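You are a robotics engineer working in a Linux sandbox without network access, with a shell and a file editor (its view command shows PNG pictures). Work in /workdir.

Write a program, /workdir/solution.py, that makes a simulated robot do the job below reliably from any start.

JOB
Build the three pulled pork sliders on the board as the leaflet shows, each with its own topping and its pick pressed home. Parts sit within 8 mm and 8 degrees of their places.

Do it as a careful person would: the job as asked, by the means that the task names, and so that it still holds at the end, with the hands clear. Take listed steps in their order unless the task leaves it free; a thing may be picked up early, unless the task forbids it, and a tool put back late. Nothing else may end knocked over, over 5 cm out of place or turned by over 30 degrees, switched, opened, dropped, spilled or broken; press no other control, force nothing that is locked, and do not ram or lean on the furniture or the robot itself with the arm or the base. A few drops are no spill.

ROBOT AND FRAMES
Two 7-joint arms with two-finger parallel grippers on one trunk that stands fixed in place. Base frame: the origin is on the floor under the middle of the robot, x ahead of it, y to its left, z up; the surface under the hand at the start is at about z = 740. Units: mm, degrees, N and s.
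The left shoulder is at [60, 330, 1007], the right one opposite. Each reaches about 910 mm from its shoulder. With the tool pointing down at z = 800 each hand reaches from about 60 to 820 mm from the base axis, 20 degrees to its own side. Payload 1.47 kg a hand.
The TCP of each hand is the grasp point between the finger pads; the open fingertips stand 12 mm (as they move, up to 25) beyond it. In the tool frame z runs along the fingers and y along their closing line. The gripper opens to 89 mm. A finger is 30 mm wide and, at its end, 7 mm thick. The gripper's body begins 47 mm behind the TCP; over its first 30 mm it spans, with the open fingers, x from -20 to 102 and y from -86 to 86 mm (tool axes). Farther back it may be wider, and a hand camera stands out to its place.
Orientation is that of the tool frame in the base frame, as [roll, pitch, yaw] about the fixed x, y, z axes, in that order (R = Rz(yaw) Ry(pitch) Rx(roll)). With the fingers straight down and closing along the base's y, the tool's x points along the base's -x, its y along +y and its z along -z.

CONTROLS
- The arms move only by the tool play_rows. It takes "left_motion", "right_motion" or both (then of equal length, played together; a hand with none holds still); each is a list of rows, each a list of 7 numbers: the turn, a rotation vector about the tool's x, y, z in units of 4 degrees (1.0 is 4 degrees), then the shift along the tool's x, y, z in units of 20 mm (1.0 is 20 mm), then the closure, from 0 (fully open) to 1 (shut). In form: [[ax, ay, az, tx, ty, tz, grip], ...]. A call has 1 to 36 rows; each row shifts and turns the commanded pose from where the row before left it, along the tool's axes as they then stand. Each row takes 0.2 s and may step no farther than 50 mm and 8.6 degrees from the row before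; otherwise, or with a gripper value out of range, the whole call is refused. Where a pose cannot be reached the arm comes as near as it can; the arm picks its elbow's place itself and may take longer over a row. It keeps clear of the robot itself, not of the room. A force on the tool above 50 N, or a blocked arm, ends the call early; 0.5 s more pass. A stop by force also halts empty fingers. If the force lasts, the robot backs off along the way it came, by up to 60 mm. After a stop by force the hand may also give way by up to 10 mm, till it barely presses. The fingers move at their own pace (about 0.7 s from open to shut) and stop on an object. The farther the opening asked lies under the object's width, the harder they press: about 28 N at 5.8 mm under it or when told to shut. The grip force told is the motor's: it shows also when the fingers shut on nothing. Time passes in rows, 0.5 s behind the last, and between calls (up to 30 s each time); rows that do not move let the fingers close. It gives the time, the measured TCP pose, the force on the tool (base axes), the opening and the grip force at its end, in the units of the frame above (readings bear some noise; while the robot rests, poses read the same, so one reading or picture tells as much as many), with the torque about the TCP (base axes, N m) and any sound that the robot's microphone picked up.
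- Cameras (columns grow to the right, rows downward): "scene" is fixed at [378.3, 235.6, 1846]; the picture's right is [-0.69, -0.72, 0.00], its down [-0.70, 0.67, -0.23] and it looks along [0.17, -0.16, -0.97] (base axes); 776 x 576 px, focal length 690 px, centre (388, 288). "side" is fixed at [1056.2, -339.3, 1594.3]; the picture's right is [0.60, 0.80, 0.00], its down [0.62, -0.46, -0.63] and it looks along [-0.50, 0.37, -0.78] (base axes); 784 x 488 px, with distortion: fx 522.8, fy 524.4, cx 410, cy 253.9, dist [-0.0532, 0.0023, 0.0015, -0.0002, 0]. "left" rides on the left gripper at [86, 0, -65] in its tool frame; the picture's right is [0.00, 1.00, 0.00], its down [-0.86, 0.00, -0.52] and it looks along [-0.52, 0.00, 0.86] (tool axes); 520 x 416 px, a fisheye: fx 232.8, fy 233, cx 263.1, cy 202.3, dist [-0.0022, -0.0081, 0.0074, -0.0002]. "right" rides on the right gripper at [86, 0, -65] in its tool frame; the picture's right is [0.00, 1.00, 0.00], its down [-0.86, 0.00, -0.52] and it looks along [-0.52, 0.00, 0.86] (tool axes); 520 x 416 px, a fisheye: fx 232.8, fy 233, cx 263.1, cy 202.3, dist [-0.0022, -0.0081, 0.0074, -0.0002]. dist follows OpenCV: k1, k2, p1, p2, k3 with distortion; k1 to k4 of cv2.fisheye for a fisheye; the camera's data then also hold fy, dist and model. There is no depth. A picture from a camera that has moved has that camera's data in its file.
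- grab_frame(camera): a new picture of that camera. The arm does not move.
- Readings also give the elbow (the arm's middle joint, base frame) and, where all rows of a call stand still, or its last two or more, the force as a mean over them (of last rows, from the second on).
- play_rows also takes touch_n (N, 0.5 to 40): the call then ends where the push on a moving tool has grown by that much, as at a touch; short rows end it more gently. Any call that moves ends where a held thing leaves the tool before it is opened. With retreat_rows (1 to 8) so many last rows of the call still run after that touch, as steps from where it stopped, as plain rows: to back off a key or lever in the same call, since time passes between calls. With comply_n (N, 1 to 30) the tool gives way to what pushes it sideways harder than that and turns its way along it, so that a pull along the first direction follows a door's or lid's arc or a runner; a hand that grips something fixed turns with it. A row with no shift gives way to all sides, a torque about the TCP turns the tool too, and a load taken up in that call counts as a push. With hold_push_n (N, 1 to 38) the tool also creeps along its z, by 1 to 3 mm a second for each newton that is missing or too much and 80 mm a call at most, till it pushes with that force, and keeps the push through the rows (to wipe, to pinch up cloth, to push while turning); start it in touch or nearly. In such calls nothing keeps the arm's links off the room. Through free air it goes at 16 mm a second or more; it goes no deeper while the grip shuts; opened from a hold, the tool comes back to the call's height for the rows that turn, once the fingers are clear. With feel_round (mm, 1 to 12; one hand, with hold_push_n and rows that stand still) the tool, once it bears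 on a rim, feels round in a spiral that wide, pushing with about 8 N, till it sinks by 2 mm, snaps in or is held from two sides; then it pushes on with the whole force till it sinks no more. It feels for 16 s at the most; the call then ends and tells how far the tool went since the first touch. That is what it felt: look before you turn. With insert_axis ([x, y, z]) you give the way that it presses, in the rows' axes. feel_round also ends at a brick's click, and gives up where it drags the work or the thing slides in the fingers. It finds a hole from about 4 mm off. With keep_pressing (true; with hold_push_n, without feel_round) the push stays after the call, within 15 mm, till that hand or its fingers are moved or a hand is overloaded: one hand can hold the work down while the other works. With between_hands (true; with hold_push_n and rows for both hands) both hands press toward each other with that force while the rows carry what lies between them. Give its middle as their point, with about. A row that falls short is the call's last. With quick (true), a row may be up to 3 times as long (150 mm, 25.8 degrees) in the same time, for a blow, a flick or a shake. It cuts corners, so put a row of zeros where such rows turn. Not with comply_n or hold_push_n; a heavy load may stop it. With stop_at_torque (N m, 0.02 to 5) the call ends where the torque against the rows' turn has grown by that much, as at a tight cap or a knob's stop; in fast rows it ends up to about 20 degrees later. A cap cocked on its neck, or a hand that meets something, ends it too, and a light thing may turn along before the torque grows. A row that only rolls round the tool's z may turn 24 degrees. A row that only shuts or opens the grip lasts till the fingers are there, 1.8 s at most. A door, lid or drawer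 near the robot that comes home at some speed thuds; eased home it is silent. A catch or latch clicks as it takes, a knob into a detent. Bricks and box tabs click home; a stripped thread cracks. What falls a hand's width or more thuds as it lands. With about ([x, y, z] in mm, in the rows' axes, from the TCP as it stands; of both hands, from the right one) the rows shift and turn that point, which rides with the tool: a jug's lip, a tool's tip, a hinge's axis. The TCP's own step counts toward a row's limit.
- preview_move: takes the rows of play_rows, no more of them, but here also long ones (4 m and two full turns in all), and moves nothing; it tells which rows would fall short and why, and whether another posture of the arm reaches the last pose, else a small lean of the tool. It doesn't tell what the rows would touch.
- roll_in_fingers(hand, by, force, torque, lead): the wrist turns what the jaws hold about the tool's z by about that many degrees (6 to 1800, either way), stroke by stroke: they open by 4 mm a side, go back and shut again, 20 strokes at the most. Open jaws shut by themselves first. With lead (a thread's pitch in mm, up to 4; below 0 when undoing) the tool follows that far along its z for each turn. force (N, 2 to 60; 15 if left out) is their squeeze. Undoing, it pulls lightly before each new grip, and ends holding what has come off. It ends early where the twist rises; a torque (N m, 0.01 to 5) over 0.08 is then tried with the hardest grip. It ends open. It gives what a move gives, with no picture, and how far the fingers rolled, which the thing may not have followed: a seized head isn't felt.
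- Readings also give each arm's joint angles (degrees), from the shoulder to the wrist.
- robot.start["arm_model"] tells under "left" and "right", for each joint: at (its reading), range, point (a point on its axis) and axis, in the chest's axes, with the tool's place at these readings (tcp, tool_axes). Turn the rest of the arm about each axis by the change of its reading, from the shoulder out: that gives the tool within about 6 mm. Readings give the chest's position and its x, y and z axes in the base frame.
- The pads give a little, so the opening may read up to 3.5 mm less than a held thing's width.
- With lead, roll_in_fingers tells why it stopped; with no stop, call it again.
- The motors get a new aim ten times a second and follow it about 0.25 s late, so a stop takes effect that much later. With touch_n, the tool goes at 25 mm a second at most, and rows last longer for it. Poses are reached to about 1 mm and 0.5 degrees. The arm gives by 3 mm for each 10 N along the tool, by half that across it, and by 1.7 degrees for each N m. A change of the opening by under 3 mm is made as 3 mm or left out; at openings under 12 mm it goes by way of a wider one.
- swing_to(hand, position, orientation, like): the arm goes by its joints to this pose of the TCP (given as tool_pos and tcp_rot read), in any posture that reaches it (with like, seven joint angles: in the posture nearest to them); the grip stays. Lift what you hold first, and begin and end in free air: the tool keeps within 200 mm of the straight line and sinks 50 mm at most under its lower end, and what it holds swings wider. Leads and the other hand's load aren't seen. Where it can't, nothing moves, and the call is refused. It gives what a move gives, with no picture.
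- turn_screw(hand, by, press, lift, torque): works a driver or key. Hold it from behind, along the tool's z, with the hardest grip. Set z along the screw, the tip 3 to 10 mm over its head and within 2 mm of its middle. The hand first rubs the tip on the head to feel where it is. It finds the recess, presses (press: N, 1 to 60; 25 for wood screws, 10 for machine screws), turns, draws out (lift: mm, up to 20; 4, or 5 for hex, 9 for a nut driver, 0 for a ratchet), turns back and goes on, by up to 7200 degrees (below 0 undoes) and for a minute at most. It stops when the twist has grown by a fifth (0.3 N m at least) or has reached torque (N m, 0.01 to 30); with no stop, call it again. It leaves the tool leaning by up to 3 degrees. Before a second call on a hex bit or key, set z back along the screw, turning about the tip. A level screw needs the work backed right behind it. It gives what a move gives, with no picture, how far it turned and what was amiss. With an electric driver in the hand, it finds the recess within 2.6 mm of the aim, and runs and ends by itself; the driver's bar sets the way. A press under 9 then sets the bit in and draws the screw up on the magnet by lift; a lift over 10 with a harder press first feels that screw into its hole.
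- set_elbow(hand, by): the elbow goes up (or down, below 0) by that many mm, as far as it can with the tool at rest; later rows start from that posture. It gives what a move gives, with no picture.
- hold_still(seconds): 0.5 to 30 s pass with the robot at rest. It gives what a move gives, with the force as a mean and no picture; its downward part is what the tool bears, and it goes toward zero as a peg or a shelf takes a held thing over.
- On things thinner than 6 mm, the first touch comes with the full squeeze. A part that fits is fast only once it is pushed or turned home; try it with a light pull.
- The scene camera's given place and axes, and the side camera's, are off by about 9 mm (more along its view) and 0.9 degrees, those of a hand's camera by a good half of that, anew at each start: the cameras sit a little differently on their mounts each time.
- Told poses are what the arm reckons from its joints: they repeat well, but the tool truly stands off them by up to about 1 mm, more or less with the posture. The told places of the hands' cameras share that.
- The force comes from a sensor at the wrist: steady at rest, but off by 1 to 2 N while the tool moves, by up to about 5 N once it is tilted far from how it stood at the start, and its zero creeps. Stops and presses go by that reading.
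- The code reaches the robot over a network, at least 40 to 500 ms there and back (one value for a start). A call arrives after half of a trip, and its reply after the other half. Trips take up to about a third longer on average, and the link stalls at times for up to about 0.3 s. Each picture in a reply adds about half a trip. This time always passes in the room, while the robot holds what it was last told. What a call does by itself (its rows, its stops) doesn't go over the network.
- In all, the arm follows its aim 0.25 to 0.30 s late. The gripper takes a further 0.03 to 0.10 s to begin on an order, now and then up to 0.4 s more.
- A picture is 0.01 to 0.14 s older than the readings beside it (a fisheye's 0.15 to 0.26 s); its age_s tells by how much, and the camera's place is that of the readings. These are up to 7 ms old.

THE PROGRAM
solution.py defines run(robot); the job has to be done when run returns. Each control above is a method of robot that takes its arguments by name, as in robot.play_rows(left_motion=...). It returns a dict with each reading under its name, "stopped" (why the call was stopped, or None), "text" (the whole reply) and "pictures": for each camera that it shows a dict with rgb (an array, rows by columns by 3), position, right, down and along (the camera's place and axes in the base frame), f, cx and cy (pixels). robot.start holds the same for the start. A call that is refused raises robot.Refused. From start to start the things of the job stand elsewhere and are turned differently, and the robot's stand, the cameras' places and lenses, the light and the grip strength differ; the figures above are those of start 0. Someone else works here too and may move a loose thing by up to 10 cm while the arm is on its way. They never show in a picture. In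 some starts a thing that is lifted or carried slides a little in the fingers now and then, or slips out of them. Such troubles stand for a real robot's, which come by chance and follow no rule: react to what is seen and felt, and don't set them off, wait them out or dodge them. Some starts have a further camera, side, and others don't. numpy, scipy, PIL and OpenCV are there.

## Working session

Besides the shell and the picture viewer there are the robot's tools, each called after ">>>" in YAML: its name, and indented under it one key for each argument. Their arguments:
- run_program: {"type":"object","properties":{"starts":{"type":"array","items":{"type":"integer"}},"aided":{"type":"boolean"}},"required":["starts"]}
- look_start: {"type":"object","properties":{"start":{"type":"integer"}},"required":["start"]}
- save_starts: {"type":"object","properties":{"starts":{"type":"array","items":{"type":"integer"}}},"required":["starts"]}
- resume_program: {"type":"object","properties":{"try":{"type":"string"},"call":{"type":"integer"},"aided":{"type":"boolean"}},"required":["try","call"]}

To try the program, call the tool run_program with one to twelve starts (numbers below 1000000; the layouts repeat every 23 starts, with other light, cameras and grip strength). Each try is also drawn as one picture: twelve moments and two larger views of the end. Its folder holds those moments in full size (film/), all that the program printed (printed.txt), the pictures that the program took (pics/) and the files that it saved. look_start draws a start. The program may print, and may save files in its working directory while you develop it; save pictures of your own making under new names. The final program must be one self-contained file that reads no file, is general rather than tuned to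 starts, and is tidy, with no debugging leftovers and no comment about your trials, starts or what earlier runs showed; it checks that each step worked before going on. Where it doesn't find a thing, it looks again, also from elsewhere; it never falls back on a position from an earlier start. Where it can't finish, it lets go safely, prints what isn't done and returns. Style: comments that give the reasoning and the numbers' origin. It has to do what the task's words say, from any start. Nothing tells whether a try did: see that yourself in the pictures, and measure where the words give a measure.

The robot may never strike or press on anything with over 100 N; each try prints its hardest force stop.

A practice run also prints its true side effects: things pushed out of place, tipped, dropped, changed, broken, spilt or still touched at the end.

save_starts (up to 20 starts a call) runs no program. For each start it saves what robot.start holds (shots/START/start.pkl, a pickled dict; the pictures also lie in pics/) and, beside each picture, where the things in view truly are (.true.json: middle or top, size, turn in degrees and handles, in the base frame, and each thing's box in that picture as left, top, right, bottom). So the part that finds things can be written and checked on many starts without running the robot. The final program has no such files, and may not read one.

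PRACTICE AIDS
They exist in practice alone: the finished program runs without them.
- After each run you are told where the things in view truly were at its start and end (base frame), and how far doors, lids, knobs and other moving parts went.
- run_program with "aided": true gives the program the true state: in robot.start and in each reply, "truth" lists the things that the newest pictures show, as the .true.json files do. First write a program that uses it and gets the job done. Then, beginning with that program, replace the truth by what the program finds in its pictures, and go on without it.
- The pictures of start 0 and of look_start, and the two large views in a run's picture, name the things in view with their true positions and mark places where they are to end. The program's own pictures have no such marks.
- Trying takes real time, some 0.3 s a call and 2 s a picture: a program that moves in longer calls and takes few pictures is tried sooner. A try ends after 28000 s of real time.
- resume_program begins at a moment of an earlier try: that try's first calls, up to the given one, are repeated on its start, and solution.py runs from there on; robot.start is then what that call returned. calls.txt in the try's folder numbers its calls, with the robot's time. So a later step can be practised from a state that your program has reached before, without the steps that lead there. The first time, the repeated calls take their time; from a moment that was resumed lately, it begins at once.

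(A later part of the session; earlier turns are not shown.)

```bash
cd /workdir && cat mk.sh && wc -l w/p1.py w/p2.py w/p3.py w/harness.py && cat w/p1.py
```

```text
#!/bin/bash
# ./mk.sh -> development build with harness;  ./mk.sh final -> clean file
cd /workdir; cat w/p1.py w/p2.py w/p3.py > w/sol.py
if [ "$1" = final ]; then grep -v '# DBG$' w/sol.py > solution.py; else cat w/sol.py w/harness.py > solution.py; fi
python3 -m py_compile solution.py && python3 -m pyflakes solution.py 2>/dev/null
true
  399 w/p1.py
  173 w/p2.py
  561 w/p3.py
   46 w/harness.py
 1179 total
"""Builds three pulled pork sliders on the board, layer by layer as the leaflet shows."""

from collections import namedtuple
from itertools import chain

import cv2
import numpy as np
from scipy.ndimage import maximum_filter1d
from scipy.optimize import least_squares
from scipy.spatial.transform import Rotation

UP = np.array([0.0, 0.0, 1.0])
TABLE_Z, TRAY_Z, BOARD_Z, HOLDER_Z = 740.0, 744.0, 758.0, 768.0
WORK_AREA = (280, 880, -640, 700)
BOARD_HALF = np.array([145.0, 58.0])
RING_RADIUS, RING_PITCH = 33.3, 88.0
WOOD = (0.44, 0.56)

Part = namedtuple("Part", "name radius height squeeze hue back grain outline")
BOTTOM = Part("bun bottom", 29, 16, 50.0, (0.37, 0.55), (0.60, 0.94), 0.0, ((27.0, 2), (27.6, 16)))
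PORK = Part("pulled pork", 27, 18, 50.7, (0.51, 0.42), (0.50, 0.38), 0.12, ((26.7, 0), (26.7, 16)))
COLESLAW = Part("coleslaw", 25, 10, 45.7, (0.23, 0.43), (0.23, 0.45), 0.044, ((24.3, 0), (24.3, 10)))
PICKLE = Part("pickle", 24, 10, 40.0, (0.21, 0.86), (-0.02, 1.30), 0.038, ((22.5, 0), (22.5, 10)))
ONION = Part("onion", 25, 10, 46.0, (0.36, 0.08), (1.10, -0.50), 0.076, ((24.3, 0), (24.3, 10)))
TOP = Part("bun top", 29, 27, 50.0, (0.58, 0.86), (0.58, 0.92), 0.044, ((28.3, 2), (28.3, 8), (26, 15), (19, 22), (8, 26.5)))
HEAD = ((4.8, 46), (5.9, 49), (5.9, 56), (4.3, 60))
YELLOW = Part("yellow pick", 7, 60, 0, (0.39, 1.42), None, 0, HEAD)
GREEN = Part("green pick", 7, 60, 0, (-0.36, 0.73), None, 0, HEAD)
PURPLE = Part("purple pick", 7, 60, 0, (0.60, -0.48), None, 0, HEAD)
LAYERS = [(BOTTOM,) * 3, (PORK,) * 3, (COLESLAW, PICKLE, ONION), (TOP,) * 3]
PICKS = (YELLOW, GREEN, PURPLE)
PARTS = (BOTTOM, PORK, COLESLAW, PICKLE, ONION, TOP) + PICKS
PICK_REST_Z = 747.0
PICK_DEPTH = 21.0
LEVELS = (TRAY_Z, 764.0, 785.0, 805.0)
ALLOWED = 4.5

TILT = 30.0
TRAVEL_Z = 915.0
CAMERA_IN_TOOL = np.array([86.0, 0.0, -65.0])
FULL_GAP = 89.0
STILL = [0] * 6


class Trouble(Exception):
    """A step went wrong in a way that a fresh attempt may mend."""


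def unit(degrees):
    angle = np.radians(degrees)
    return np.stack([np.cos(angle), np.sin(angle), np.zeros_like(angle)], -1)


def apart(a, b):
    return np.linalg.norm(np.asarray(a)[..., :2] - np.asarray(b)[..., :2], axis=-1)


def at_height(point, z):
    return np.array([point[0], point[1], z])


# ---------------------------------------------------------------- seeing

class View:
    def __init__(self, picture, mount=np.zeros(6)):
        self.picture = picture
        self.set_mount(mount)
        rgb = cv2.GaussianBlur(picture["rgb"].astype(np.float32), (0, 0), 0.6)
        red, green, blue = np.log(rgb + 6).transpose(2, 0, 1)
        colour = np.dstack([(red + green + blue) / 3, red - green, green - blue])
        lit = colour[::4, ::4][rgb[::4, ::4].mean(2) > 24]
        warmth = lit[:, 1] + lit[:, 2]
        table = np.median(lit[warmth <= np.percentile(warmth, 12)], 0)
        for _ in range(4):
            table = np.median(lit[np.linalg.norm(lit[:, 1:] - table[1:], axis=1) < 0.08], 0)
        self.colour = colour - table

    def set_mount(self, mount):
        told = np.array([self.picture[key] for key in ("right", "down", "along")], float)
        self.position = np.array(self.picture["position"], float) + mount[:3] @ told
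        self.axes = Rotation.from_rotvec(mount[3:], degrees=True).as_matrix() @ told

    def project(self, points):
        lens = self.picture
        x, y, z = np.moveaxis((points - self.position) @ self.axes.T, -1, 0)
        if lens.get("model") == "fisheye":
            off_axis = np.hypot(x, y) + 1e-9
            angle = np.arctan2(off_axis, z)
            scale = angle * np.polyval([*lens["dist"][3::-1], 1], angle ** 2) / off_axis
        else:
            scale = 1 / np.maximum(z, 1e-3)
        return np.stack([lens["cx"] + lens["f"] * x * scale,
                         lens["cy"] + lens.get("fy", lens["f"]) * y * scale], -1)

    def sample(self, points):
        pixels = self.project(points).astype(np.float32)
        colour = cv2.remap(self.colour, pixels.reshape(-1, pixels.shape[-2], 2), None,
                           cv2.INTER_LINEAR, borderValue=(np.nan,) * 3)
        return colour.reshape(*pixels.shape[:-1], 3)

    def across(self, points, normals, offsets):
        lines = points[:, None] + offsets[:, None] * normals[:, None]
        side = np.cross(normals, UP)[:, None]
        return np.mean([self.sample(lines + k * side) for k in (-1.2, -0.4, 0.4, 1.2)], 0)

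    def onto(self, points, z):
        ray = points - self.position
        return self.position + ray * ((z - self.position[2]) / ray[..., 2])[..., None]


def likeness(colour, hue, spread=(0.08, 0.13)):
    return np.nan_to_num(np.exp(-0.5 * (((colour[..., -2:] - hue) / spread) ** 2).sum(-1)))


def covered(view, points):
    return likeness(view.sample(points), (0, 0), (0.12, 0.18)) < 0.3


def grid(area, z, step):
    x, y = np.meshgrid(np.arange(area[0], area[1], step), np.arange(area[2], area[3], step), indexing="ij")
    return np.dstack([x, y, np.full(x.shape, z)])


def square(centre, half):
    return (centre[0] - half, centre[0] + half + 0.01, centre[1] - half, centre[1] + half + 0.01)


def peak(score, offsets):
    score = np.nan_to_num(score, nan=-9)
    i = score[:, 1:-1].argmax(1) + 1
    before, top, after = (score[np.arange(len(i)), i + k] for k in (-1, 0, 1))
    real = (top >= np.maximum(before, after)) & (np.minimum(before, after) > -9)
    shift = 0.5 * (before - after) / np.minimum(before - 2 * top + after, -1e-9)
    return offsets[i] + np.clip(shift, -1, 1) * (offsets[1] - offsets[0]), np.where(real, top, 0)


def ring_centres(board):
    return at_height(board, BOARD_Z) + np.outer([-1, 0, 1], unit(board[2])) * RING_PITCH


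def spot_board(view):
    points = grid(WORK_AREA, BOARD_Z, 5)
    wood = likeness(view.sample(points), WOOD, (0.12, 0.2)).astype(np.float32)
    offsets = grid(square((0, 0), 170), 0, 5)
    best, board = 0.35, None
    for yaw in range(0, 180, 4):
        beyond = (np.abs(offsets @ unit(np.array([yaw, yaw + 90])).T) - BOARD_HALF).max(-1)
        inner, outer = beyond < 0, (beyond > 0) & (beyond < 20)
        kernel = (inner / inner.sum() - outer / outer.sum()).astype(np.float32)
        score = cv2.filter2D(wood, -1, kernel, borderType=cv2.BORDER_CONSTANT)
        if score.max() > best:
            best = score.max()
            board = np.array([*points[np.unravel_index(score.argmax(), score.shape)][:2], yaw], float)
    return board


def fit_board(view, known):
    board, scale = known, 1.0
    for reach in (20, 8, 4):
        points, normals = [], []
        for turn, (out, length) in zip(range(0, 360, 90), [BOARD_HALF, BOARD_HALF[::-1]] * 2):
            normal, along = unit(board[2] + turn), unit(board[2] + turn + 90)
            edge = at_height(board, BOARD_Z) + scale * out * normal
            if (view.position - edge) @ normal > 0:
                edge[2] = TABLE_Z
            points += [edge + s * along for s in np.linspace(16 - length, length - 16, 24)]
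            normals += [normal] * 24
        points, normals = np.array(points), np.array(normals)
        offsets = np.arange(-reach - 3, reach + 3.1, 0.5)
        colour = view.across(points, normals, offsets)
        warmth = colour[..., 1] + colour[..., 2]
        at, drop = peak(warmth[:, 3:-9] - warmth[:, 9:-3], offsets[6:-6])
        index = np.rint((at - offsets[0]) / 0.5).astype(int)
        inside, outside = (colour[np.arange(len(at)), index + k] for k in (-6, 6))
        keep = (drop > 0.3) & (likeness(outside, (0, 0), (0.15, 0.2)) > 0.4) & (likeness(inside, WOOD, (0.15, 0.2)) > 0.4)
        arms = points - at_height(board, 0)
        design = np.c_[normals[:, :2], np.radians(np.cross(arms, normals)[:, 2]), (arms * normals).sum(1) / 100]
        fit = least_squares(lambda d: np.r_[(design @ d - at)[keep], d * [0.02, 0.02, 0.02, 0.2]],
                            np.zeros(4), loss="soft_l1" if reach > 8 else "cauchy", f_scale=reach / 6)
        board, scale = board + fit.x[:3], scale + fit.x[3] / 100
    ends, sides = (keep & (np.abs(design @ fit.x - at) < 1.5)).reshape(2, 2, 24).sum((0, 2))
    if min(ends, sides) >= 12 and abs(scale - 1) < 0.1:
        return board
    unmoved = sides >= 16 and apart(ring_centres(board), ring_centres(known)).max() < 4
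    return known if unmoved else None


def calibrate(views, boards):
    normals = np.tile(unit(np.arange(0, 360, 7.5)), (3, 1))
    ring = np.repeat(np.arange(3), len(normals) // 3)
    prior = np.array([0.4, 0.4, 0.4, 4, 4, 4])
    solution = np.r_[np.zeros(6), boards[-1]]
    for reach in (12, 5):
        offsets = np.arange(-reach, reach + 0.1, 0.5)
        sightings = []
        for view, board in zip(views, boards):
            points = ring_centres(board)[ring] + RING_RADIUS * normals
            light = view.across(points, normals, offsets)[..., 0]
            at, depth = peak(np.minimum(light[:, :-8], light[:, 8:]) - light[:, 4:-4], offsets[4:-4])
            rays = (points + at[:, None] * normals - view.position) @ view.axes.T
            on_wood = (depth > 0.05) & (likeness(view.sample(points - 6 * normals), WOOD, (0.15, 0.2)) > 0.4)
            sightings.append((view, rays[on_wood], ring[on_wood]))

        def misses(unknown):
            out = []
            for view, rays, which in sightings:
                view.set_mount(unknown[:6])
                points = view.onto(view.position + rays @ view.axes, BOARD_Z)
                out.append(apart(points, ring_centres(unknown[6:])[which]) - RING_RADIUS)
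            return np.concatenate(out)

        solution = least_squares(lambda u: np.r_[misses(u), u[:6] * prior], solution, loss="soft_l1").x
        miss = np.abs(misses(solution))
        boards = [solution[6:]] * len(views)
    if len(miss) < 60 * len(views) or np.median(miss) > 0.7:
        raise Trouble("the board's rings do not agree between the pictures")
    print("  calibrated", len(miss), np.percentile(miss, [50, 90]).round(2).tolist(), solution.round(2).tolist())  # DBG
    return solution[:6], solution[6:]


Fix = namedtuple("Fix", "foot swell support")
SPOKES = unit(np.arange(0, 360, 7.5))


def outline(view, part, foot):
    z = foot[2] + part.outline[-1][1]
    circles = np.array([view.onto(foot + height * UP + radius * SPOKES, z) for radius, height in part.outline])
    return circles[(circles * SPOKES).sum(-1).argmax(0), np.arange(len(SPOKES))]


def eye_level(part):
    widest = max(radius for radius, _ in part.outline)
    return max(height for radius, height in part.outline if radius == widest)


def measure(view, part, foot, reach):
    foot = np.array(foot, float)
    band = int(min(5, round(part.radius / 2)))
    kernel = np.r_[-np.linspace(0.4, 1.6, band), 0, np.linspace(1.6, 0.4, band)] / band
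    design = np.c_[SPOKES[:, :2], np.ones(len(SPOKES))]
    for reach, core_size in ((reach, 0.55), (2, 0.8), (1, 0.85)):
        points = outline(view, part, foot)
        middle = points.mean(0)
        core = view.sample(middle + np.linspace(0.25, core_size, 10)[:, None, None] * (points - middle)).reshape(-1, 3)
        core = core[likeness(core, part.hue, (0.3, 0.45)) > 0.5]
        if len(core) < 200:
            return None
        weight = np.linalg.inv(np.cov(core.T) + np.diag([0.15, 0.025, 0.035]) ** 2)
        limit = np.ceil(1.5 * reach) + 3 + band / 2
        offsets = np.arange(-limit, limit + 0.1, 0.5)
        change = view.across(points, SPOKES, offsets) - core.mean(0)
        windows = np.lib.stride_tricks.sliding_window_view(change, 2 * band + 1, axis=1)
        outside = windows[..., band + 2:].mean(-1)
        direction = outside @ weight
        contrast = (direction * outside).sum(-1)
        share = np.einsum("ijk,ijkl->ijl", direction, windows) / (contrast[..., None] + 1e-9)
        edge = np.nan_to_num(np.clip(share, 0, 1) @ kernel * contrast / (contrast + 5))
        offsets = offsets[band:-band]
        span = np.arange(-reach, reach + 0.1)
        trials = np.stack(np.meshgrid(span, span, np.arange(-2, 2.1) * part.radius / 25), -1).reshape(-1, 3)
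        index = np.rint((trials @ design.T - offsets[0]) / 0.5).astype(int)
        best = trials[edge[np.arange(len(SPOKES)), index].sum(1).argmax()]
        at, strength = peak(np.where(np.abs(offsets - (design @ best)[:, None]) <= 2.6, edge, np.nan), offsets)
        keep = strength > 0.2
        fit = least_squares(lambda d: np.r_[(design @ d - at)[keep], 0.2 * (d - best)], best, loss="cauchy", f_scale=0.7)
        foot[:2] += (view.onto(middle + [*fit.x[:2], 0], foot[2] + eye_level(part))
                     - view.onto(middle, foot[2] + eye_level(part)))[:2]
    support = (keep & (np.abs(design @ fit.x - at) < 1.5)).mean()
    if support < 0.35 or name_colour(np.median(core, 0)) is not part:
        return None
    return Fix(foot, fit.x[2], support)


def hue_spread(part):
    return 0.05 + 0.05 * np.abs(part.hue) * [1, 2] * (2 if part in PICKS else 1)


def name_colour(colour):
    scores = [likeness(colour, part.hue, hue_spread(part)) for part in PARTS]
    return PARTS[int(np.argmax(scores))] if max(scores) > 0.1 else None


def spot(view, part, area, base):
    step = 2 if part.radius > 10 else 1.5
    radius = max(r for r, _ in part.outline)
    points = grid(area, base + eye_level(part), step)
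    colour = np.nan_to_num(view.sample(points))
    size = int(radius * 1.1 / step) | 1
    score = likeness(cv2.blur(colour, (size, size)), part.hue, hue_spread(part))
    if score.max() < 0.3:
        return []
    colour = cv2.GaussianBlur(colour, (0, 0), 0.8) * np.float32([0.5, 2, 1.5])
    rim = 0
    for spoke in SPOKES[::3]:
        inner, outer = (np.roll(colour, -np.rint(spoke[:2] * r / step).astype(int), (0, 1)) for r in (radius - 3, radius + 3))
        rim = rim + np.minimum(np.linalg.norm(inner - outer, axis=2) / 0.25, 1) / len(SPOKES[::3])
    score = (np.sqrt(score) * rim ** 2).astype(np.float32)
    tops = (score > 0.35) & (score == cv2.dilate(score, np.ones((size | 7, size | 7), np.uint8)))
    found = []
    for point in points[tops][np.argsort(-score[tops])][:8]:
        fix = measure(view, part, at_height(point, base), max(3, part.radius // 5))
        if fix and fix.support > 0.5 and all(apart(fix.foot, other) > part.radius for other in found):
            found.append(fix.foot)
    return found


def triangulate(part, sightings):
    rays = [(view.position, view.onto(foot + eye_level(part) * UP, view.position[2] - 1) - view.position)
            for view, foot in sightings]
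    design = np.vstack([np.c_[np.eye(2), ray[:2]] for _, ray in rays])
    target = np.concatenate([origin[:2] + ray[:2] * origin[2] for origin, ray in rays])
    point = np.linalg.lstsq(design, target, rcond=None)[0]
    return point - eye_level(part) * UP, np.abs(design @ point - target).max()


def centre_height(part, lean):
    return part.radius * np.abs(np.sin(np.radians(lean))) + part.height / 2 * np.abs(np.cos(np.radians(lean)))


def normalised(vectors):
    return vectors / (np.linalg.norm(vectors, axis=-1, keepdims=True) + 1e-9)


def either_side(colour, part, slack=1.0):
    blends = np.linspace(part.hue, part.back, 4)
    return np.max([likeness(colour, hue, slack * (0.07 + 0.1 * np.abs(hue)) * [1, 1.5]) for hue in blends], 0)


def waist(part):
    radii, heights = np.transpose(part.outline)
    return heights[radii > radii.max() - 1].mean()


def farthest(part, axes, directions):
    radii, heights = (np.array(part.outline) - [0, waist(part)]).T
    along = (axes * directions).sum(-1, keepdims=True)
    ring = (heights * along + radii * np.sqrt(1.0001 - along ** 2)).argmax(-1)[..., None]
    return heights[ring] * axes + radii[ring] * normalised(directions - along * axes)


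def rim_score(view, part, poses):
    centres, axes = poses[:, None, :3], poses[:, None, 3:]
    distance = np.linalg.norm(centres - view.position, axis=-1, keepdims=True)
    sight = (centres - view.position) / distance
    first = normalised(np.cross(axes, sight))
    squash = 0.25 + 0.75 * np.abs((axes * sight).sum(-1, keepdims=True))
    outward = normalised(squash * SPOKES[1::2, :1] * first + SPOKES[1::2, 1:2] * np.cross(sight, first))
    arms = farthest(part, axes, normalised(outward - sight * part.radius / distance))
    core, inner, outer = (view.sample(centres + arm) for arm in (0.55 * arms, arms - 2 * outward, arms + 2 * outward))
    edge = np.nan_to_num(np.linalg.norm((inner - outer) * [0.5, 2, 1.5], axis=-1))
    return (edge / (edge + 0.2) * either_side(inner, part, 1.5)).mean(1) * np.sqrt(either_side(core, part).mean(1))


def fit_tumbled(views, part, centre):
    random = np.random.default_rng(0)
    poses = np.array([[*centre, *UP], [*centre, *-UP]])
    for spread in np.geomspace(1, 0.04, 12):
        trials = random.choice(poses, 1200) + spread * random.normal(size=(1200, 6)) * np.repeat([12, 0.7], 3)
        trials[:, 3:] = normalised(trials[:, 3:])
        trials[:, 2] = np.maximum(trials[:, 2], TABLE_Z - 2 - farthest(part, trials[:, 3:], -UP)[:, 2])
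        trials = np.vstack([poses, trials])
        score = np.mean([rim_score(view, part, trials) for view in views], 0)
        poses = trials[np.argsort(-score)[:30]]
    return poses[0, :3], poses[0, 3:] * np.sign(poses[0, 5]), score.max()


def spot_tumbled(view, part, area, taken):
    points = grid(area, BOARD_Z + 4, 3)
    score = cv2.GaussianBlur(either_side(cv2.blur(np.nan_to_num(view.sample(points)), (3, 3)), part), (0, 0), 3)
    for centre in taken:
        score[apart(view.onto(points, centre[2]), centre) < part.radius] = 0
    tops = (score > 0.3) & (score == cv2.dilate(score, np.ones((15, 15), np.uint8)))
    fits = [fit_tumbled([view], part, point) for point in points[tops][np.argsort(-score[tops])][:8]]
    fits = [fit for fit in fits if all(apart(view.onto(fit[0], centre[2]), centre) > 15 for centre in taken)]
    return max(fits, key=lambda fit: fit[2], default=None)


def face_up(view, part, foot):
    points = grid(square(foot, 30), foot[2] + part.height, 0.5)
    colour, core = np.nan_to_num(view.sample(points)), apart(points, foot) < 0.7 * part.radius
    if apart(part.hue, part.back) > 0.3:
        hue = colour[core].mean(0)[1:]
        return apart(hue, part.hue) < apart(hue, part.back)
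    grain = cv2.GaussianBlur(colour[..., 0], (0, 0), 1.2) - cv2.GaussianBlur(colour[..., 0], (0, 0), 4)
    print("  grain %.3f" % grain[core].std())  # DBG
    return grain[core].std() > 0.55 * part.grain


def find_hole(view, foot):
    points = grid(square(foot, 12), foot[2] + TOP.height, 0.25)
    light = np.nan_to_num(view.sample(points)[..., 0])
    dark = cv2.GaussianBlur(light, (0, 0), 16) - cv2.GaussianBlur(light, (0, 0), 4)
    darkest = points[np.unravel_index(dark.argmax(), dark.shape)]
    if dark.max() < 0.12 or apart(darkest, foot) > 7:
        return None
    weight = np.maximum(dark - dark.max() / 2, 0) * (apart(points, darkest) < 4)
    return np.average(points.reshape(-1, 3), 0, weight.ravel())
```

```bash
cd /workdir && cat w/p2.py && cat w/harness.py
```

```text
# ---------------------------------------------------------------- moving

def tool_axes(heading, tilt=TILT):
    ahead, lean = unit(heading), np.radians(tilt)
    x = np.cos(lean) * ahead + np.sin(lean) * UP
    z = np.sin(lean) * ahead - np.cos(lean) * UP
    return np.column_stack([x, np.cross(z, x), z])


def fingertip(gap):
    return np.interp(gap, [0, 18, 49, 58, 71, 89], [25, 25.5, 23.3, 21.9, 18.7, 12.7])


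def underside(gap):
    tip = fingertip(gap)
    finger = [(0, tip), (7, tip), (13, tip - 18), (22, -18), (42, -40)]
    points = [(x, side * (gap / 2 + out), z) for x in (-15, 0, 15) for side in (-1, 1) for out, z in finger]
    points += [(-20, y, -47) for y in np.linspace(-86, 86, 15)]
    points += [(-58, y, z) for y in (-22, -7, 7, 22) for z in (-80, -95, -110, -130)]
    return np.array(points)


def clear_height(position, shape, things):
    near = apart((position + shape)[:, None], things) < things[:, 2] + 20
    return (things[:, 3] + 9 - shape[:, None, 2])[near].max(initial=0)


class Hand:
    def __init__(self, robot, side):
        self.robot, self.side = robot, side
        self.outward = 1 if side == "left" else -1
        self.shoulder = np.array([60.0, 330.0 * self.outward, 0.0])
        self.mount = None
        self.asked_gap = FULL_GAP
        self.parked = False
        self.load = None
        self.heard = ""
        self.read(robot.start)

    def read(self, reply):
        self.position = np.array(reply[self.side + "_tool_pos"], float)
        self.axes = Rotation.from_euler("xyz", reply[self.side + "_tcp_rot"], degrees=True).as_matrix()
        self.heading = np.degrees(np.arctan2(self.axes[0, 1], -self.axes[1, 1]))
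        self.tilt = np.degrees(np.arctan2(self.axes[:, 2] @ unit(self.heading), -self.axes[2, 2]))
        self.joints = np.array(reply[self.side + "_joint angles"], float)
        self.force = np.array(reply[self.side + "_wrist_force"], float)
        self.gap = reply[self.side + "_finger_gap"]
        self.grip_force = reply[self.side + "_finger_force"]
        self.stopped = reply["stopped"] or ""
        self.heard += str(reply.get("heard") or "")

    def azimuth(self, point):
        return np.degrees(np.arctan2(*(point - self.shoulder)[1::-1]))

    def strain(self, points, limit=770):
        reach = apart(points, self.shoulder)
        return max(np.max(reach) - limit, 380 - np.min(reach), 0)

    def holds(self):
        return self.grip_force > 0.5 and self.gap > 5

    def play(self, steps, **options):
        rows = [[*map(float, step), 1 - self.asked_gap / FULL_GAP] for step in steps]
        self.parked = False
        for first in range(0, len(rows), 36):
            self.read(self.robot.play_rows(**{self.side + "_motion": rows[first:first + 36]}, **options))
            if self.stopped:
                break

    def route(self, target, heading, tilt=TILT, step=40):
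        start, end = ([apart(p, self.shoulder), self.azimuth(p), p[2], h, t]
                      for p, h, t in ((self.position, self.heading, self.tilt), (target, heading, tilt)))
        change = np.subtract(end, start)
        length = np.linalg.norm([change[0], np.radians(change[1]) * max(start[0], end[0]), change[2]])
        count = int(np.ceil(max(length / step, np.hypot(*change[3:]) / 7.5, 1)))
        return [(self.shoulder + reach * unit(azimuth) + z * UP, tool_axes(h, t))
                for reach, azimuth, z, h, t in np.linspace(start, end, count + 1)[1:]]

    def steps(self, poses):
        position, axes = self.position, self.axes
        for next_position, next_axes in poses:
            turn = Rotation.from_matrix(axes.T @ next_axes).as_rotvec(degrees=True)
            shift = next_position - position
            count = int(max(np.linalg.norm(shift) / 45, np.linalg.norm(turn) / 8)) + 1
            for _ in range(count):
                yield [*turn / count / 4, *axes.T @ shift / count / 20]
                axes = axes @ Rotation.from_rotvec(turn / count, degrees=True).as_matrix()
            position = next_position
        yield STILL

    def follow(self, poses, **options):
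        position, axes = poses[-1]
        for _ in range(4):
            self.play(self.steps(poses), **options)
            miss = np.linalg.norm(self.position - position), np.degrees(Rotation.from_matrix(axes.T @ self.axes).magnitude())
            if not self.stopped and max(miss) < 3:
                return True
            if not self.stopped: print("  short", self.position - position, miss, self.joints)  # DBG
            if not ("left the tool" in self.stopped and self.holds() if self.stopped else max(miss) < 15):
                break
            poses = poses[np.argmin([np.linalg.norm(place - self.position) for place, _ in poses]):]
        return False

    def move(self, target, heading=None, tilt=None, step=40, **options):
        heading = self.heading if heading is None else heading
        tilt = self.tilt if tilt is None else tilt
        return self.follow(self.route(target, heading, tilt, step), **options)

    def rise(self, z):
        for _ in range(3):
            if self.position[2] > z - 3 or self.move(at_height(self.position, z), tilt=TILT):
                return
        if self.position[2] < z - 15 and not self.swing(at_height(self.position, z), self.heading):
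            raise Trouble("the %s hand cannot rise" % self.side)

    def posture(self, position, axes):
        model = self.robot.start["arm_model"][self.side]
        chest = np.array(self.robot.start["chest position"])

        def miss(joints):
            turn, shift = np.eye(3), chest
            for point, axis, angle in zip(np.array(model["point"]), np.array(model["axis"]), joints - model["at"]):
                joint = Rotation.from_rotvec(axis * angle, degrees=True).as_matrix()
                turn, shift = turn @ joint, shift + turn @ (point - joint @ point)
            twist = Rotation.from_matrix(turn @ np.transpose(model["tool_axes"]) @ axes.T).as_rotvec()
            return np.r_[turn @ model["tcp"] + shift - position, 300 * twist, 0.05 * joints[2]]

        return least_squares(miss, [0, 30, 0, 100, 0, 20, 0], bounds=np.transpose(model["range"])).x

    def swing(self, position, heading, tilt=TILT):
        axes = tool_axes(heading, tilt)
        self.parked = False
        try:
            self.read(self.robot.swing_to(
                hand=self.side, position=position.tolist(), like=self.posture(position, axes).tolist(),
                orientation=Rotation.from_matrix(axes).as_euler("xyz", degrees=True).tolist()))
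        except self.robot.Refused:
            return False
        return np.linalg.norm(self.position - position) < 3

    def travel(self, target, heading, tilt=TILT):
        self.rise(TRAVEL_Z)
        twisted = np.abs(self.joints[[2, 4]]).max() > 70
        if not twisted and self.move(target, heading, tilt):
            return
        self.rise(980)
        if not (self.swing(at_height(target, max(target[2], 980)), heading, tilt) and self.move(target)):
            raise Trouble("the %s hand does not get to %s" % (self.side, target.round()))

    def park(self):
        if not self.parked:
            heading = 25 * self.outward
            self.travel(self.shoulder + 480 * unit(heading) + 980 * UP, heading)
            self.parked = True

    def set_gap(self, gap):
        self.asked_gap = gap
        for _ in range(3):
            self.play([STILL] * 2)
            if not self.stopped:
                break

    def look(self):
        picture = self.robot.grab_frame(camera=self.side)["pictures"][self.side]
        return View(picture, np.zeros(6) if self.mount is None else self.mount)

    def look_down(self, point, z=TRAVEL_Z, short=0):
        heading = self.azimuth(point)
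        target = point - tool_axes(heading) @ CAMERA_IN_TOOL - short * unit(heading)
        self.travel(at_height(target, z), heading)
        return self.look()




# ---- development harness
import pickle as _pickle, builtins as _b, traceback as _tb
_run = run
class _Spy:
    def __init__(s, r):
        s.r = r; s.start = r.start; s.Refused = r.Refused; s.data = []; s.last = r.start; s.n = 0; s.known = [dict(t) for t in r.start.get('truth', [])]
    def __getattr__(s, name):
        def call(**k):
            s.n += 1
            try: rep = getattr(s.r, name)(**k)
            except s.Refused as e: print('   !! refused', name, str(e)[:200]); raise
            if name == 'grab_frame':
                (cam, p), = rep['pictures'].items(); p = dict(p); p['rgb'] = cv2.imencode('.png', p['rgb'])[1]
                import sys; f = sys._getframe(1); tag = []
                while f and len(tag) < 4: tag.append(f.f_code.co_name); f = f.f_back
                h = [h for h in _job[0].hands if h.side == cam]
                s.data.append(dict(tag=tag, n=s.n, cam=cam, pic=p, truth=rep.get('truth', []), mount=h[0].mount if h else None, board=_job[0].board, stacks=[[q.name for q in st] for st in _job[0].stacks],
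                                   state=dict(position=h[0].position, axes=h[0].axes, gap=h[0].gap, force=h[0].grip_force) if h else None))
                for t in rep.get('truth', []):
                    same = [k for k in s.known if k['name'] == t['name']]
                    d = [np.linalg.norm(np.subtract(k['centre'], t['centre'])) for k in same]
                    if not d or min(d) > 2.5:
                        inhand = h and h[0].holds() and np.linalg.norm(t['centre'] - h[0].position) < 60
                        if d: print('   ~', 'held' if inhand else 'AT', t['name'], t['centre'], 'tilt', t['tilt'], 'pic', len(s.data) - 1)
                        if not inhand: s.known.append(t)
            elif name != 'preview_move':
                s.last = rep
                for l in rep['text'].split('\n'):
                    if (':' not in l[:22] or l.startswith('heard')) and 'allow' not in l: print('   >>', l[:75], *[(rep[h + '_finger_gap'], rep[h + '_finger_force'], rep[h + '_tool_pos']) for h in ('left', 'right') if h + '_motion' in k and 'stopped' in l])
            return rep
        return call
_job = []; _spy = []
_init = Job.__init__
def _init2(self, robot): _job.append(self); _init(self, robot)
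Job.__init__ = _init2
def print(*a): _b.print('%3d %5.0f' % (_spy[0].n, _spy[0].last.get('t', 0)), *[str(x).replace('np.float64', '').replace('array', '') for x in a])
def run(robot):
    np.set_printoptions(precision=1, suppress=True, linewidth=200)
    _spy.append(_Spy(robot))
    try: _run(_spy[0])
    finally:
        _pickle.dump(_spy[0].data, open('data.pkl', 'wb'))
        print('mounts', [None if h.mount is None else [round(float(x), 2) for x in h.mount] for h in _job[0].hands])
        _b.print(' ' * 4000 + '.')
```

```bash
cd /workdir && sed -n 1,420p w/p3.py
```

```text
# ---------------------------------------------------------------- the job

Load = namedtuple("Load", "part held source heading")


class Job:
    def __init__(self, robot):
        self.robot = robot
        self.hands = [Hand(robot, "left"), Hand(robot, "right")]
        self.board = None
        self.stacks = [[], [], []]
        self.loose = []
        self.strays = {}
        self.blocked = []

    def site(self, index, layers=None):
        level = BOARD_Z + sum(part.height for part in self.stacks[index][:layers] if part not in PICKS)
        return at_height(ring_centres(self.board)[index], level)

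    def take_hand(self, *points):
        hand = min(self.hands, key=lambda hand: (hand.strain(np.array(points)), apart(points[0], hand.shoulder)))
        self.clear_for(hand)
        return hand

    def clear_for(self, hand):
        for other in self.hands:
            if other is not hand:
                other.park()

    def surveys(self):
        self.clear_for(None)
        yield View(self.robot.grab_frame(camera="scene")["pictures"]["scene"])
        for x, y in ((540, 0), (560, -260), (560, 300), (700, 0), (660, -450), (660, 500), (420, 80), (480, -520), (480, 560)):
            point = np.array([x, y, TABLE_Z])
            yield self.take_hand(point).look_down(point, 990)

    # -- board

    def track_board(self, view):
        board = fit_board(view, self.board)
        if board is None:
            board = spot_board(view)
            board = None if board is None else fit_board(view, board)
        if board is None:
            raise Trouble("the board is not seen")
        board[2] = self.board[2] + (board[2] - self.board[2] + 90) % 180 - 90
        self.board = board
        return board

    def find_board(self):
        for view in self.surveys():
            board = spot_board(view)
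            if board is None:
                continue
            self.board = board - [0, 0, 180]
            if not self.loose:
                self.note(view, PARTS, WORK_AREA)
            try:
                for hand in self.hands[::-1]:
                    self.calibrate_hand(hand)
                return
            except Trouble as trouble:
                print("looking again:", trouble)
        raise Trouble("the board was not found")

    def calibrate_hand(self, hand):
        self.clear_for(hand)
        hand.mount = None
        views, boards = [], []
        self.track_board(hand.look_down(at_height(self.board, BOARD_Z), 960, 20))
        for ring, turn, tilt, distance in ((0, 0, TILT, 200), (2, 0, TILT, 200), (1, 0, 50, 230), (1, -40, TILT, 250), (1, 40, TILT, 250)):
            point = ring_centres(self.board)[ring]
            heading = hand.azimuth(point) + turn
            camera = point - distance * tool_axes(heading, tilt - TILT)[:, 2] - 20 * unit(heading)
            target = camera - tool_axes(heading, tilt) @ CAMERA_IN_TOOL
            if hand.swing(target, heading, tilt) if turn else hand.move(target, heading, tilt):
                view = hand.look()
                board = fit_board(view, self.board)
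                if board is not None:
                    views.append(view)
                    boards.append(board)
        if len(views) < 4:
            raise Trouble("too few views of the board")
        hand.mount, self.board = calibrate(views, boards)
        hand.rise(980)
        hand.swing(at_height(hand.position, 980), hand.azimuth(hand.position))

    def look_at_site(self, hand, index):
        for z in (TRAVEL_Z, TRAVEL_Z, 990, 990):
            aim = self.site(index)
            view = hand.look_down(aim, z, 10)
            try:
                self.track_board(view)
            except Trouble:
                continue
            if apart(aim, self.site(index)) < 25:
                return view
        raise Trouble("the board is not seen")

    def see_layer(self, view, index, layer, reach):
        part = self.stacks[index][layer]
        if part in PICKS:
            bun = self.see_layer(view, index, layer - 1, reach)
            return bun and measure(view, part, bun.foot + (TOP.height - PICK_DEPTH) * UP, 4)
        return measure(view, part, self.site(index, layer), reach)

    def inspect(self, hand, index):
        view = self.look_at_site(hand, index)
        stack = self.stacks[index]
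        sound = len(stack)
        for layer in reversed(range(len(stack))):
            fix = self.see_layer(view, index, layer, 10)
            if fix:
                print("  inspect", index, stack[layer].name, (fix.foot - self.site(index))[:2].round(1), "swell %.1f support %.2f" % fix[1:])  # DBG
                askew = apart(fix.foot, self.site(index)) > ALLOWED and layer < len(LAYERS)
                sound = layer if askew else layer + 1
                break
        else:
            if likeness(view.sample(self.site(index, 0) + 15 * SPOKES), WOOD, (0.12, 0.2)).mean() > 0.4:
                sound = 0
        if sound < len(stack):
            astray = stack[sound:]
            self.strays.update((part, self.site(index)) for part in astray)
            del stack[sound:]
            raise Trouble("the %s of slider %d is not in its place" % (astray[0].name, index + 1))

    # -- loose parts

    def note(self, view, parts, area, levels=(TRAY_Z,)):
        for part in parts:
            built = [self.site(i) for i in range(3) if part in self.stacks[i]]
            for level in levels:
                for foot in spot(view, part, area, level + (PICK_REST_Z - TRAY_Z) * (part in PICKS)):
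                    seen_at = foot + eye_level(part) * UP
                    if all(apart(view.onto(seen_at, z), site) > 25 for site in built for z in (BOARD_Z + 16, site[2], site[2] + 35)):
                        self.forget(part, foot)
                        self.loose.append((part, foot))

    def forget(self, part, foot):
        self.loose = [(kind, other) for kind, other in self.loose if kind is not part or apart(other, foot) > 40]

    def take_nearest(self, part, point, within=np.inf):
        feet = [foot for kind, foot in self.loose if kind is part and apart(foot, point) < within]
        if not feet:
            return None
        foot = min(feet, key=lambda foot: apart(foot, point))
        self.forget(part, foot)
        return foot

    def candidates(self, part, near):
        if part in self.strays:
            guess = self.strays[part] if part in PICKS else self.recover(part)
            del self.strays[part]
            if guess is not None:
                yield guess
        views = self.surveys()
        for _ in range(12):
            while (foot := self.take_nearest(part, near)) is None:
                view = next(views, None)
                if view is None:
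                    return
                self.note(view, [part], WORK_AREA, LEVELS[1::-1])
            yield foot

    def obstacles(self, but=None):
        things = [(*foot[:2], part.radius, foot[2] + part.height) for part, foot in self.loose]
        things += [(*foot[:2], 28, HOLDER_Z) for part, foot in self.loose if part in PICKS]
        for index, stack in enumerate(self.stacks):
            site = self.site(index)
            if stack and (but is None or apart(site, but) > 30):
                things.append((*site[:2], BOTTOM.radius, site[2]))
                if stack[-1] in PICKS:
                    things.append((*site[:2], 9, site[2] + stack[-1].height - PICK_DEPTH))
        return np.array(things).reshape(-1, 4)

    def grasp_pose(self, part, foot, heading, tilt=TILT):
        corner = foot + (39 if part in PICKS else 1.5) * UP - (4 if part in PICKS else (45 - tilt) / 5) * unit(heading)
        return corner - tool_axes(heading, tilt) @ [-15, 0, fingertip(max(part.squeeze, 14))]

    def opening(self, part):
        return 2 * part.radius + (20 if part in PICKS else 14)

    def neighbours(self, part, foot, view=None):
        things = self.obstacles(foot)
        if view is None or self.ground(view, part, foot) != TABLE_Z:
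            return things
        points = grid(square(foot, 60), TRAY_Z + 6, 4).reshape(-1, 3)
        points = points[covered(view, points) & (apart(points, foot) > part.radius + 5)]
        return np.vstack([things, [(x, y, 3, BOARD_Z - 5) for x, y, _ in points] or things[:0]])

    def merit(self, hand, part, foot, turn, things):
        heading = hand.azimuth(foot) + turn
        points = self.grasp_pose(part, foot, heading) + underside(self.opening(part)) @ tool_axes(heading).T
        room = np.maximum(apart(points[:, None], things) - things[:, 2], points[:, None, 2] - things[:, 3])
        tried = sum(apart(foot, place) < 20 and abs(heading - other) < 20 for place, other in self.blocked)
        return room.min(initial=6) - abs(turn) / 30 - 8 * tried

    def choose_heading(self, hand, part, foot, view=None):
        things = self.neighbours(part, foot, view)
        return hand.azimuth(foot) + max(range(-75, 76, 15), key=lambda turn: self.merit(hand, part, foot, turn, things))

    def settle(self, view, part, foot):
        level = self.ground(view, part, foot)
        return at_height(foot, level) if abs(foot[2] - level) < 7 else foot

    def hover(self, hand, part, foot, heading):
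        hand.asked_gap = self.opening(part)
        target = self.grasp_pose(part, foot, heading) + (32 if part in PICKS else part.height + 22) * UP
        shape = underside(hand.asked_gap) @ tool_axes(heading).T
        target[2] = max(target[2], clear_height(target, shape, self.obstacles(foot)))
        hand.travel(at_height(target, TRAVEL_Z), heading)
        if not hand.move(target):
            raise Trouble("the hand does not get over the " + part.name)
        return hand.look()

    def ground(self, view, part, foot):
        for index in range(3):
            if apart(foot, self.site(index)) < BOTTOM.radius:
                return self.site(index)[2] - PICK_DEPTH * (part in PICKS)
        if (np.abs(unit(self.board[2] + np.array([0, 90])) @ (foot - at_height(self.board, 0))) < BOARD_HALF).all():
            return BOARD_Z
        if part in PICKS:
            return PICK_REST_Z
        around = view.sample(at_height(foot, TABLE_Z) + (part.radius + 8) * SPOKES)
        return TABLE_Z if likeness(around, (0, 0)).mean() > 0.4 else TRAY_Z

    def sight(self, hand, part, guess):
        for _ in range(3):
            above = hand.look_down(guess, short=20)
            self.note(above, PARTS, square(guess, 170))
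            foot = self.take_nearest(part, guess, 30)
            if foot is None:
                self.note(above, [part], square(guess, 170), LEVELS[:0:-1])
                foot = self.take_nearest(part, guess, 150)
            if foot is None:
                return None
            moved, guess = apart(foot, guess) > 30, foot
            if moved:
                continue
            fix = measure(above, part, foot, 3)
            if fix and part not in PICKS and abs(fix.swell) > 1:
                rim = foot + eye_level(part) * UP
                foot = foot + (above.position - rim) * fix.swell / (part.radius + fix.swell)
            heading = self.choose_heading(hand, part, self.settle(above, part, foot), above)
            close = self.hover(hand, part, foot, heading)
            fix = measure(close, part, foot, max(4, part.radius // 4))
            if fix is None:
                continue
            point, miss = triangulate(part, [(above, foot), (close, fix.foot)])
            level = self.settle(above, part, point)[2]
            print("  found", part.name, point.round(1), "on", level, "miss %.1f swell %.1f support %.2f" % (miss, fix.swell, fix.support))  # DBG
            if miss < 2.5 and point[2] > TABLE_Z - 10:
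                rim = eye_level(part) * UP
                return close.onto(fix.foot + rim, level + rim[2]) - rim, heading
        return None

    def fetch(self, part, site):
        for guess in self.candidates(part, site):
            hand = self.take_hand(guess, site)
            hand.asked_gap = self.opening(part)
            sighting = self.sight(hand, part, guess)
            if sighting:
                self.grasp(hand, part, *sighting)
                return hand
        self.strays[part] = site
        raise Trouble("no %s is found" % part.name)

    def grasp(self, hand, part, foot, heading, tilt=TILT, narrowing=0):
        if not hand.move(self.grasp_pose(part, foot, heading, tilt), heading, tilt, step=4, touch_n=4):
            self.give_up_grasp(part, foot, heading, "met something beside")
        rigid = False
        for extra in (0, 0, 0, 3):
            hand.set_gap(part.squeeze - narrowing - (0 if rigid or part in PICKS else extra))
            rigid = hand.gap > 17 if part in PICKS else hand.grip_force > 8
            if hand.holds() and hand.grip_force > 1.1 and not rigid:
                break
            print("  settling", hand.gap, hand.grip_force)  # DBG
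        else:
            self.give_up_grasp(part, foot, heading, "got no clean hold of")
        print("  grip", hand.gap, hand.grip_force, hand.force)  # DBG
        hand.load = Load(part, hand.axes.T @ (foot - hand.position), foot, heading)

    def give_up_grasp(self, part, foot, heading, why):
        self.blocked.append((foot, heading))
        self.strays[part] = foot
        raise Trouble("the fingers %s the %s" % (why, part.name))

    def check_load(self, hand, arrived=True):
        if not hand.holds():
            hand.set_gap(hand.asked_gap)
        if not hand.holds():
            raise Trouble("the %s slipped out of the fingers" % hand.load.part.name)
        if not arrived:
            raise Trouble("the %s did not get to its place" % hand.load.part.name)

    def carry(self, hand, foot, heading, tilt=TILT, hang=0):
        part, held = hand.load[:2]
        things = self.obstacles()
        shape = np.vstack([underside(hand.gap), held + (part.radius * SPOKES[::4] - hang * UP) @ hand.axes])
        target = foot - tool_axes(heading, tilt) @ held
        floor = (HOLDER_Z if part in PICKS else BOARD_Z) + 7 + hang - (hand.axes @ held)[2]
        poses = [(hand.position, hand.axes)] + hand.route(at_height(target, hand.position[2]), heading, tilt, 25)
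        heights = [max(floor, clear_height(position, shape @ axes.T, things)) for position, axes in poses]
        heights[-1] = max(heights[-1], target[2])
        heights = maximum_filter1d(heights, 3)
        self.check_load(hand, hand.follow([(at_height(position, z), axes) for (position, axes), z in zip(poses, heights)]))

    def present(self, hand, index):
        part = hand.load.part
        for checked in (False, True):
            heading = self.choose_heading(hand, part, self.site(index) - PICK_DEPTH * (part in PICKS) * UP)
            self.carry(hand, self.site(index) + 12 * UP - (35 if part in PICKS else 62) * unit(heading), heading)
            view = hand.look()
            board = fit_board(view, self.board)
            if board is not None:
                self.board = board
                below = self.see_layer(view, index, -1, 8) if self.stacks[index] else None
                print("  below", below and ((below.foot - self.site(index))[:2].round(1), round(below.swell, 1), round(below.support, 2)))  # DBG
                if not self.stacks[index] or below and apart(below.foot, self.site(index)) < ALLOWED + 1:
                    break
            if not checked:
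                print("  site in doubt", board)  # DBG
                self.inspect(hand, index)
                self.check_load(hand)
        return view

    def lower(self, hand, foot):
        target = foot - hand.axes @ hand.load.held
        self.check_load(hand, hand.move(at_height(target, hand.position[2]), step=25))
        self.check_load(hand, hand.move(target + 10 * UP, step=15))
        hand.move(target + 1.5 * UP, step=2, touch_n=4)
        self.release(hand)

    def release(self, hand):
        hand.set_gap(self.opening(hand.load.part) - 2)
        hand.load = None

    def free_spot(self, hand, stray):
        view = hand.look_down(hand.shoulder + 420 * unit(0) + TABLE_Z * UP, 990)
        things = self.obstacles()
        own = 36 * (stray[2] == TABLE_Z)
        offsets = grid((-150, 151, -60, 61), 0, 10)

        def clutter(spot):
            points = spot + offsets[..., :2] @ unit(hand.azimuth(spot) + np.array([0, 90]))
            taken = covered(view, points) & (apart(points, stray) > own)
            crowded = (apart(points[..., None, :], things) < things[:, 2] + 30).any(-1)
            return (taken * np.where(np.abs(offsets[..., 0]) < 65, 10, 1) + 10 * crowded).sum() + apart(spot, stray) / 10
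        spots = [hand.shoulder + reach * unit(azimuth) + TABLE_Z * UP
                 for reach in (450, 480, 510) for azimuth in range(-56, 57, 4)]
        print("  free spot", min(spots, key=clutter).round(), min(map(clutter, spots)))  # DBG
        return min(spots, key=clutter)

    def tip(self, hand, centre, spot, tilt, lean):
        part, held = hand.load.part, (centre - hand.position) @ hand.axes
        self.check_load(hand, hand.move(hand.position + 30 * UP, step=15))
        self.carry(hand, spot + 55 * UP, hand.azimuth(spot), hand.tilt, 20)
        hand.move(spot + 55 * UP - tool_axes(hand.heading, tilt) @ held, tilt=tilt)
        self.check_load(hand)
        hand.move(spot + (centre_height(part, lean) - 0.5) * UP - hand.axes @ held, step=4, touch_n=3)

    def turn_over(self, hand, part, foot, heading):
        spot = self.free_spot(hand, foot)
        self.hover(hand, part, foot, heading)
        self.grasp(hand, part, foot, heading)
        self.carry(hand, spot + 15 * UP, hand.azimuth(spot), hang=10)
        self.lower(hand, spot)
        self.strays[part] = spot
        hand.rise(980)
        hand.swing(hand.position, hand.heading)
        self.hover(hand, part, spot, hand.heading)
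        self.grasp(hand, part, spot, hand.heading, 60)
        self.tip(hand, spot + part.height / 2 * UP, spot, -30, 90)
        hand.follow([(hand.position + run * unit(hand.heading) - press * UP, hand.axes)
                     for run, press in np.linspace((0, 2), (28, 4), 8)])
        self.release(hand)
        return spot + 35 * unit(hand.heading)

    def lay_flat(self, view, part, centre, axis):
        downhill = np.degrees(np.arctan2(axis[1], axis[0]))
        things = self.neighbours(part, centre, view)
        options = []
        for hand in self.hands:
            for skew in (0, -15, 15, -30, 30, -45, 45):
                turn = (downhill + skew - hand.azimuth(centre) + 90) % 180 - 90
                closing = unit(hand.azimuth(centre) + turn + 90)
                slant = closing @ axis
                sag = part.radius * abs(normalised(closing - slant * axis)[2])
                foot = at_height(centre, max(centre[2] - sag - waist(part) - 1, TABLE_Z))
                narrowing = max(2 * part.radius - 2 * centre_height(part, np.degrees(np.arccos(slant))), 0)
                merit = self.merit(hand, part, foot, turn, things) - abs(skew) / 6 - max(abs(turn) - 70, 0) / 2 - hand.strain(foot, 700) / 10
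                options.append((merit, hand, foot, hand.azimuth(foot) + turn, narrowing))
        hand, foot, heading, narrowing = max(options, key=lambda option: option[0])[1:]
        lean = np.degrees(np.arctan2(-axis @ unit(heading), axis[2]))
        lean += 180 * (lean < -70)
        tilt = np.clip(TILT - lean, -20, 60)
        self.clear_for(hand)
        spot = self.free_spot(hand, foot)
        self.hover(hand, part, foot, heading)
        self.grasp(hand, part, foot, heading, narrowing=narrowing)
        print("  laying flat", hand.side, "turn %.0f skew %.0f lean %.0f" % (heading - hand.azimuth(foot), (heading - downhill + 90) % 180 - 90, lean))  # DBG
        self.tip(hand, centre, spot, tilt, lean + tilt - TILT)
        self.release(hand)
        return spot

    def find_tumbled(self, part, guess):
        taken = [foot + waist(kind) * UP for kind, foot in self.loose if kind is part or (part, kind) == (BOTTOM, TOP)]
        taken += [self.site(index, stack.index(part)) + waist(part) * UP for index, stack in enumerate(self.stacks) if part in stack]
        for view in chain([self.take_hand(guess).look_down(guess, short=20)], self.surveys()):
            area = WORK_AREA if view.position[2] > 1500 else square(view.position, 220)
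            found = spot_tumbled(view, part, area, taken)
            if found and found[2] > 0.45:
                hand = self.take_hand(found[0])
                aside = 70 * unit(hand.azimuth(found[0]) + 90)
                views = [hand.look_down(found[0] + k * aside, short=short) for k, short in ((-1, 0), (0, 90), (1, 0), (0, 15))]
                centre, axis, score = fit_tumbled(views, part, found[0])
                print("  tumbled", centre, "lean %.0f towards %.0f score %.2f" % (np.degrees(np.arccos(axis[2])), np.degrees(np.arctan2(axis[1], axis[0])), score))  # DBG
                if score > 0.48:
                    return hand, views[-1], centre, axis
        return None
```

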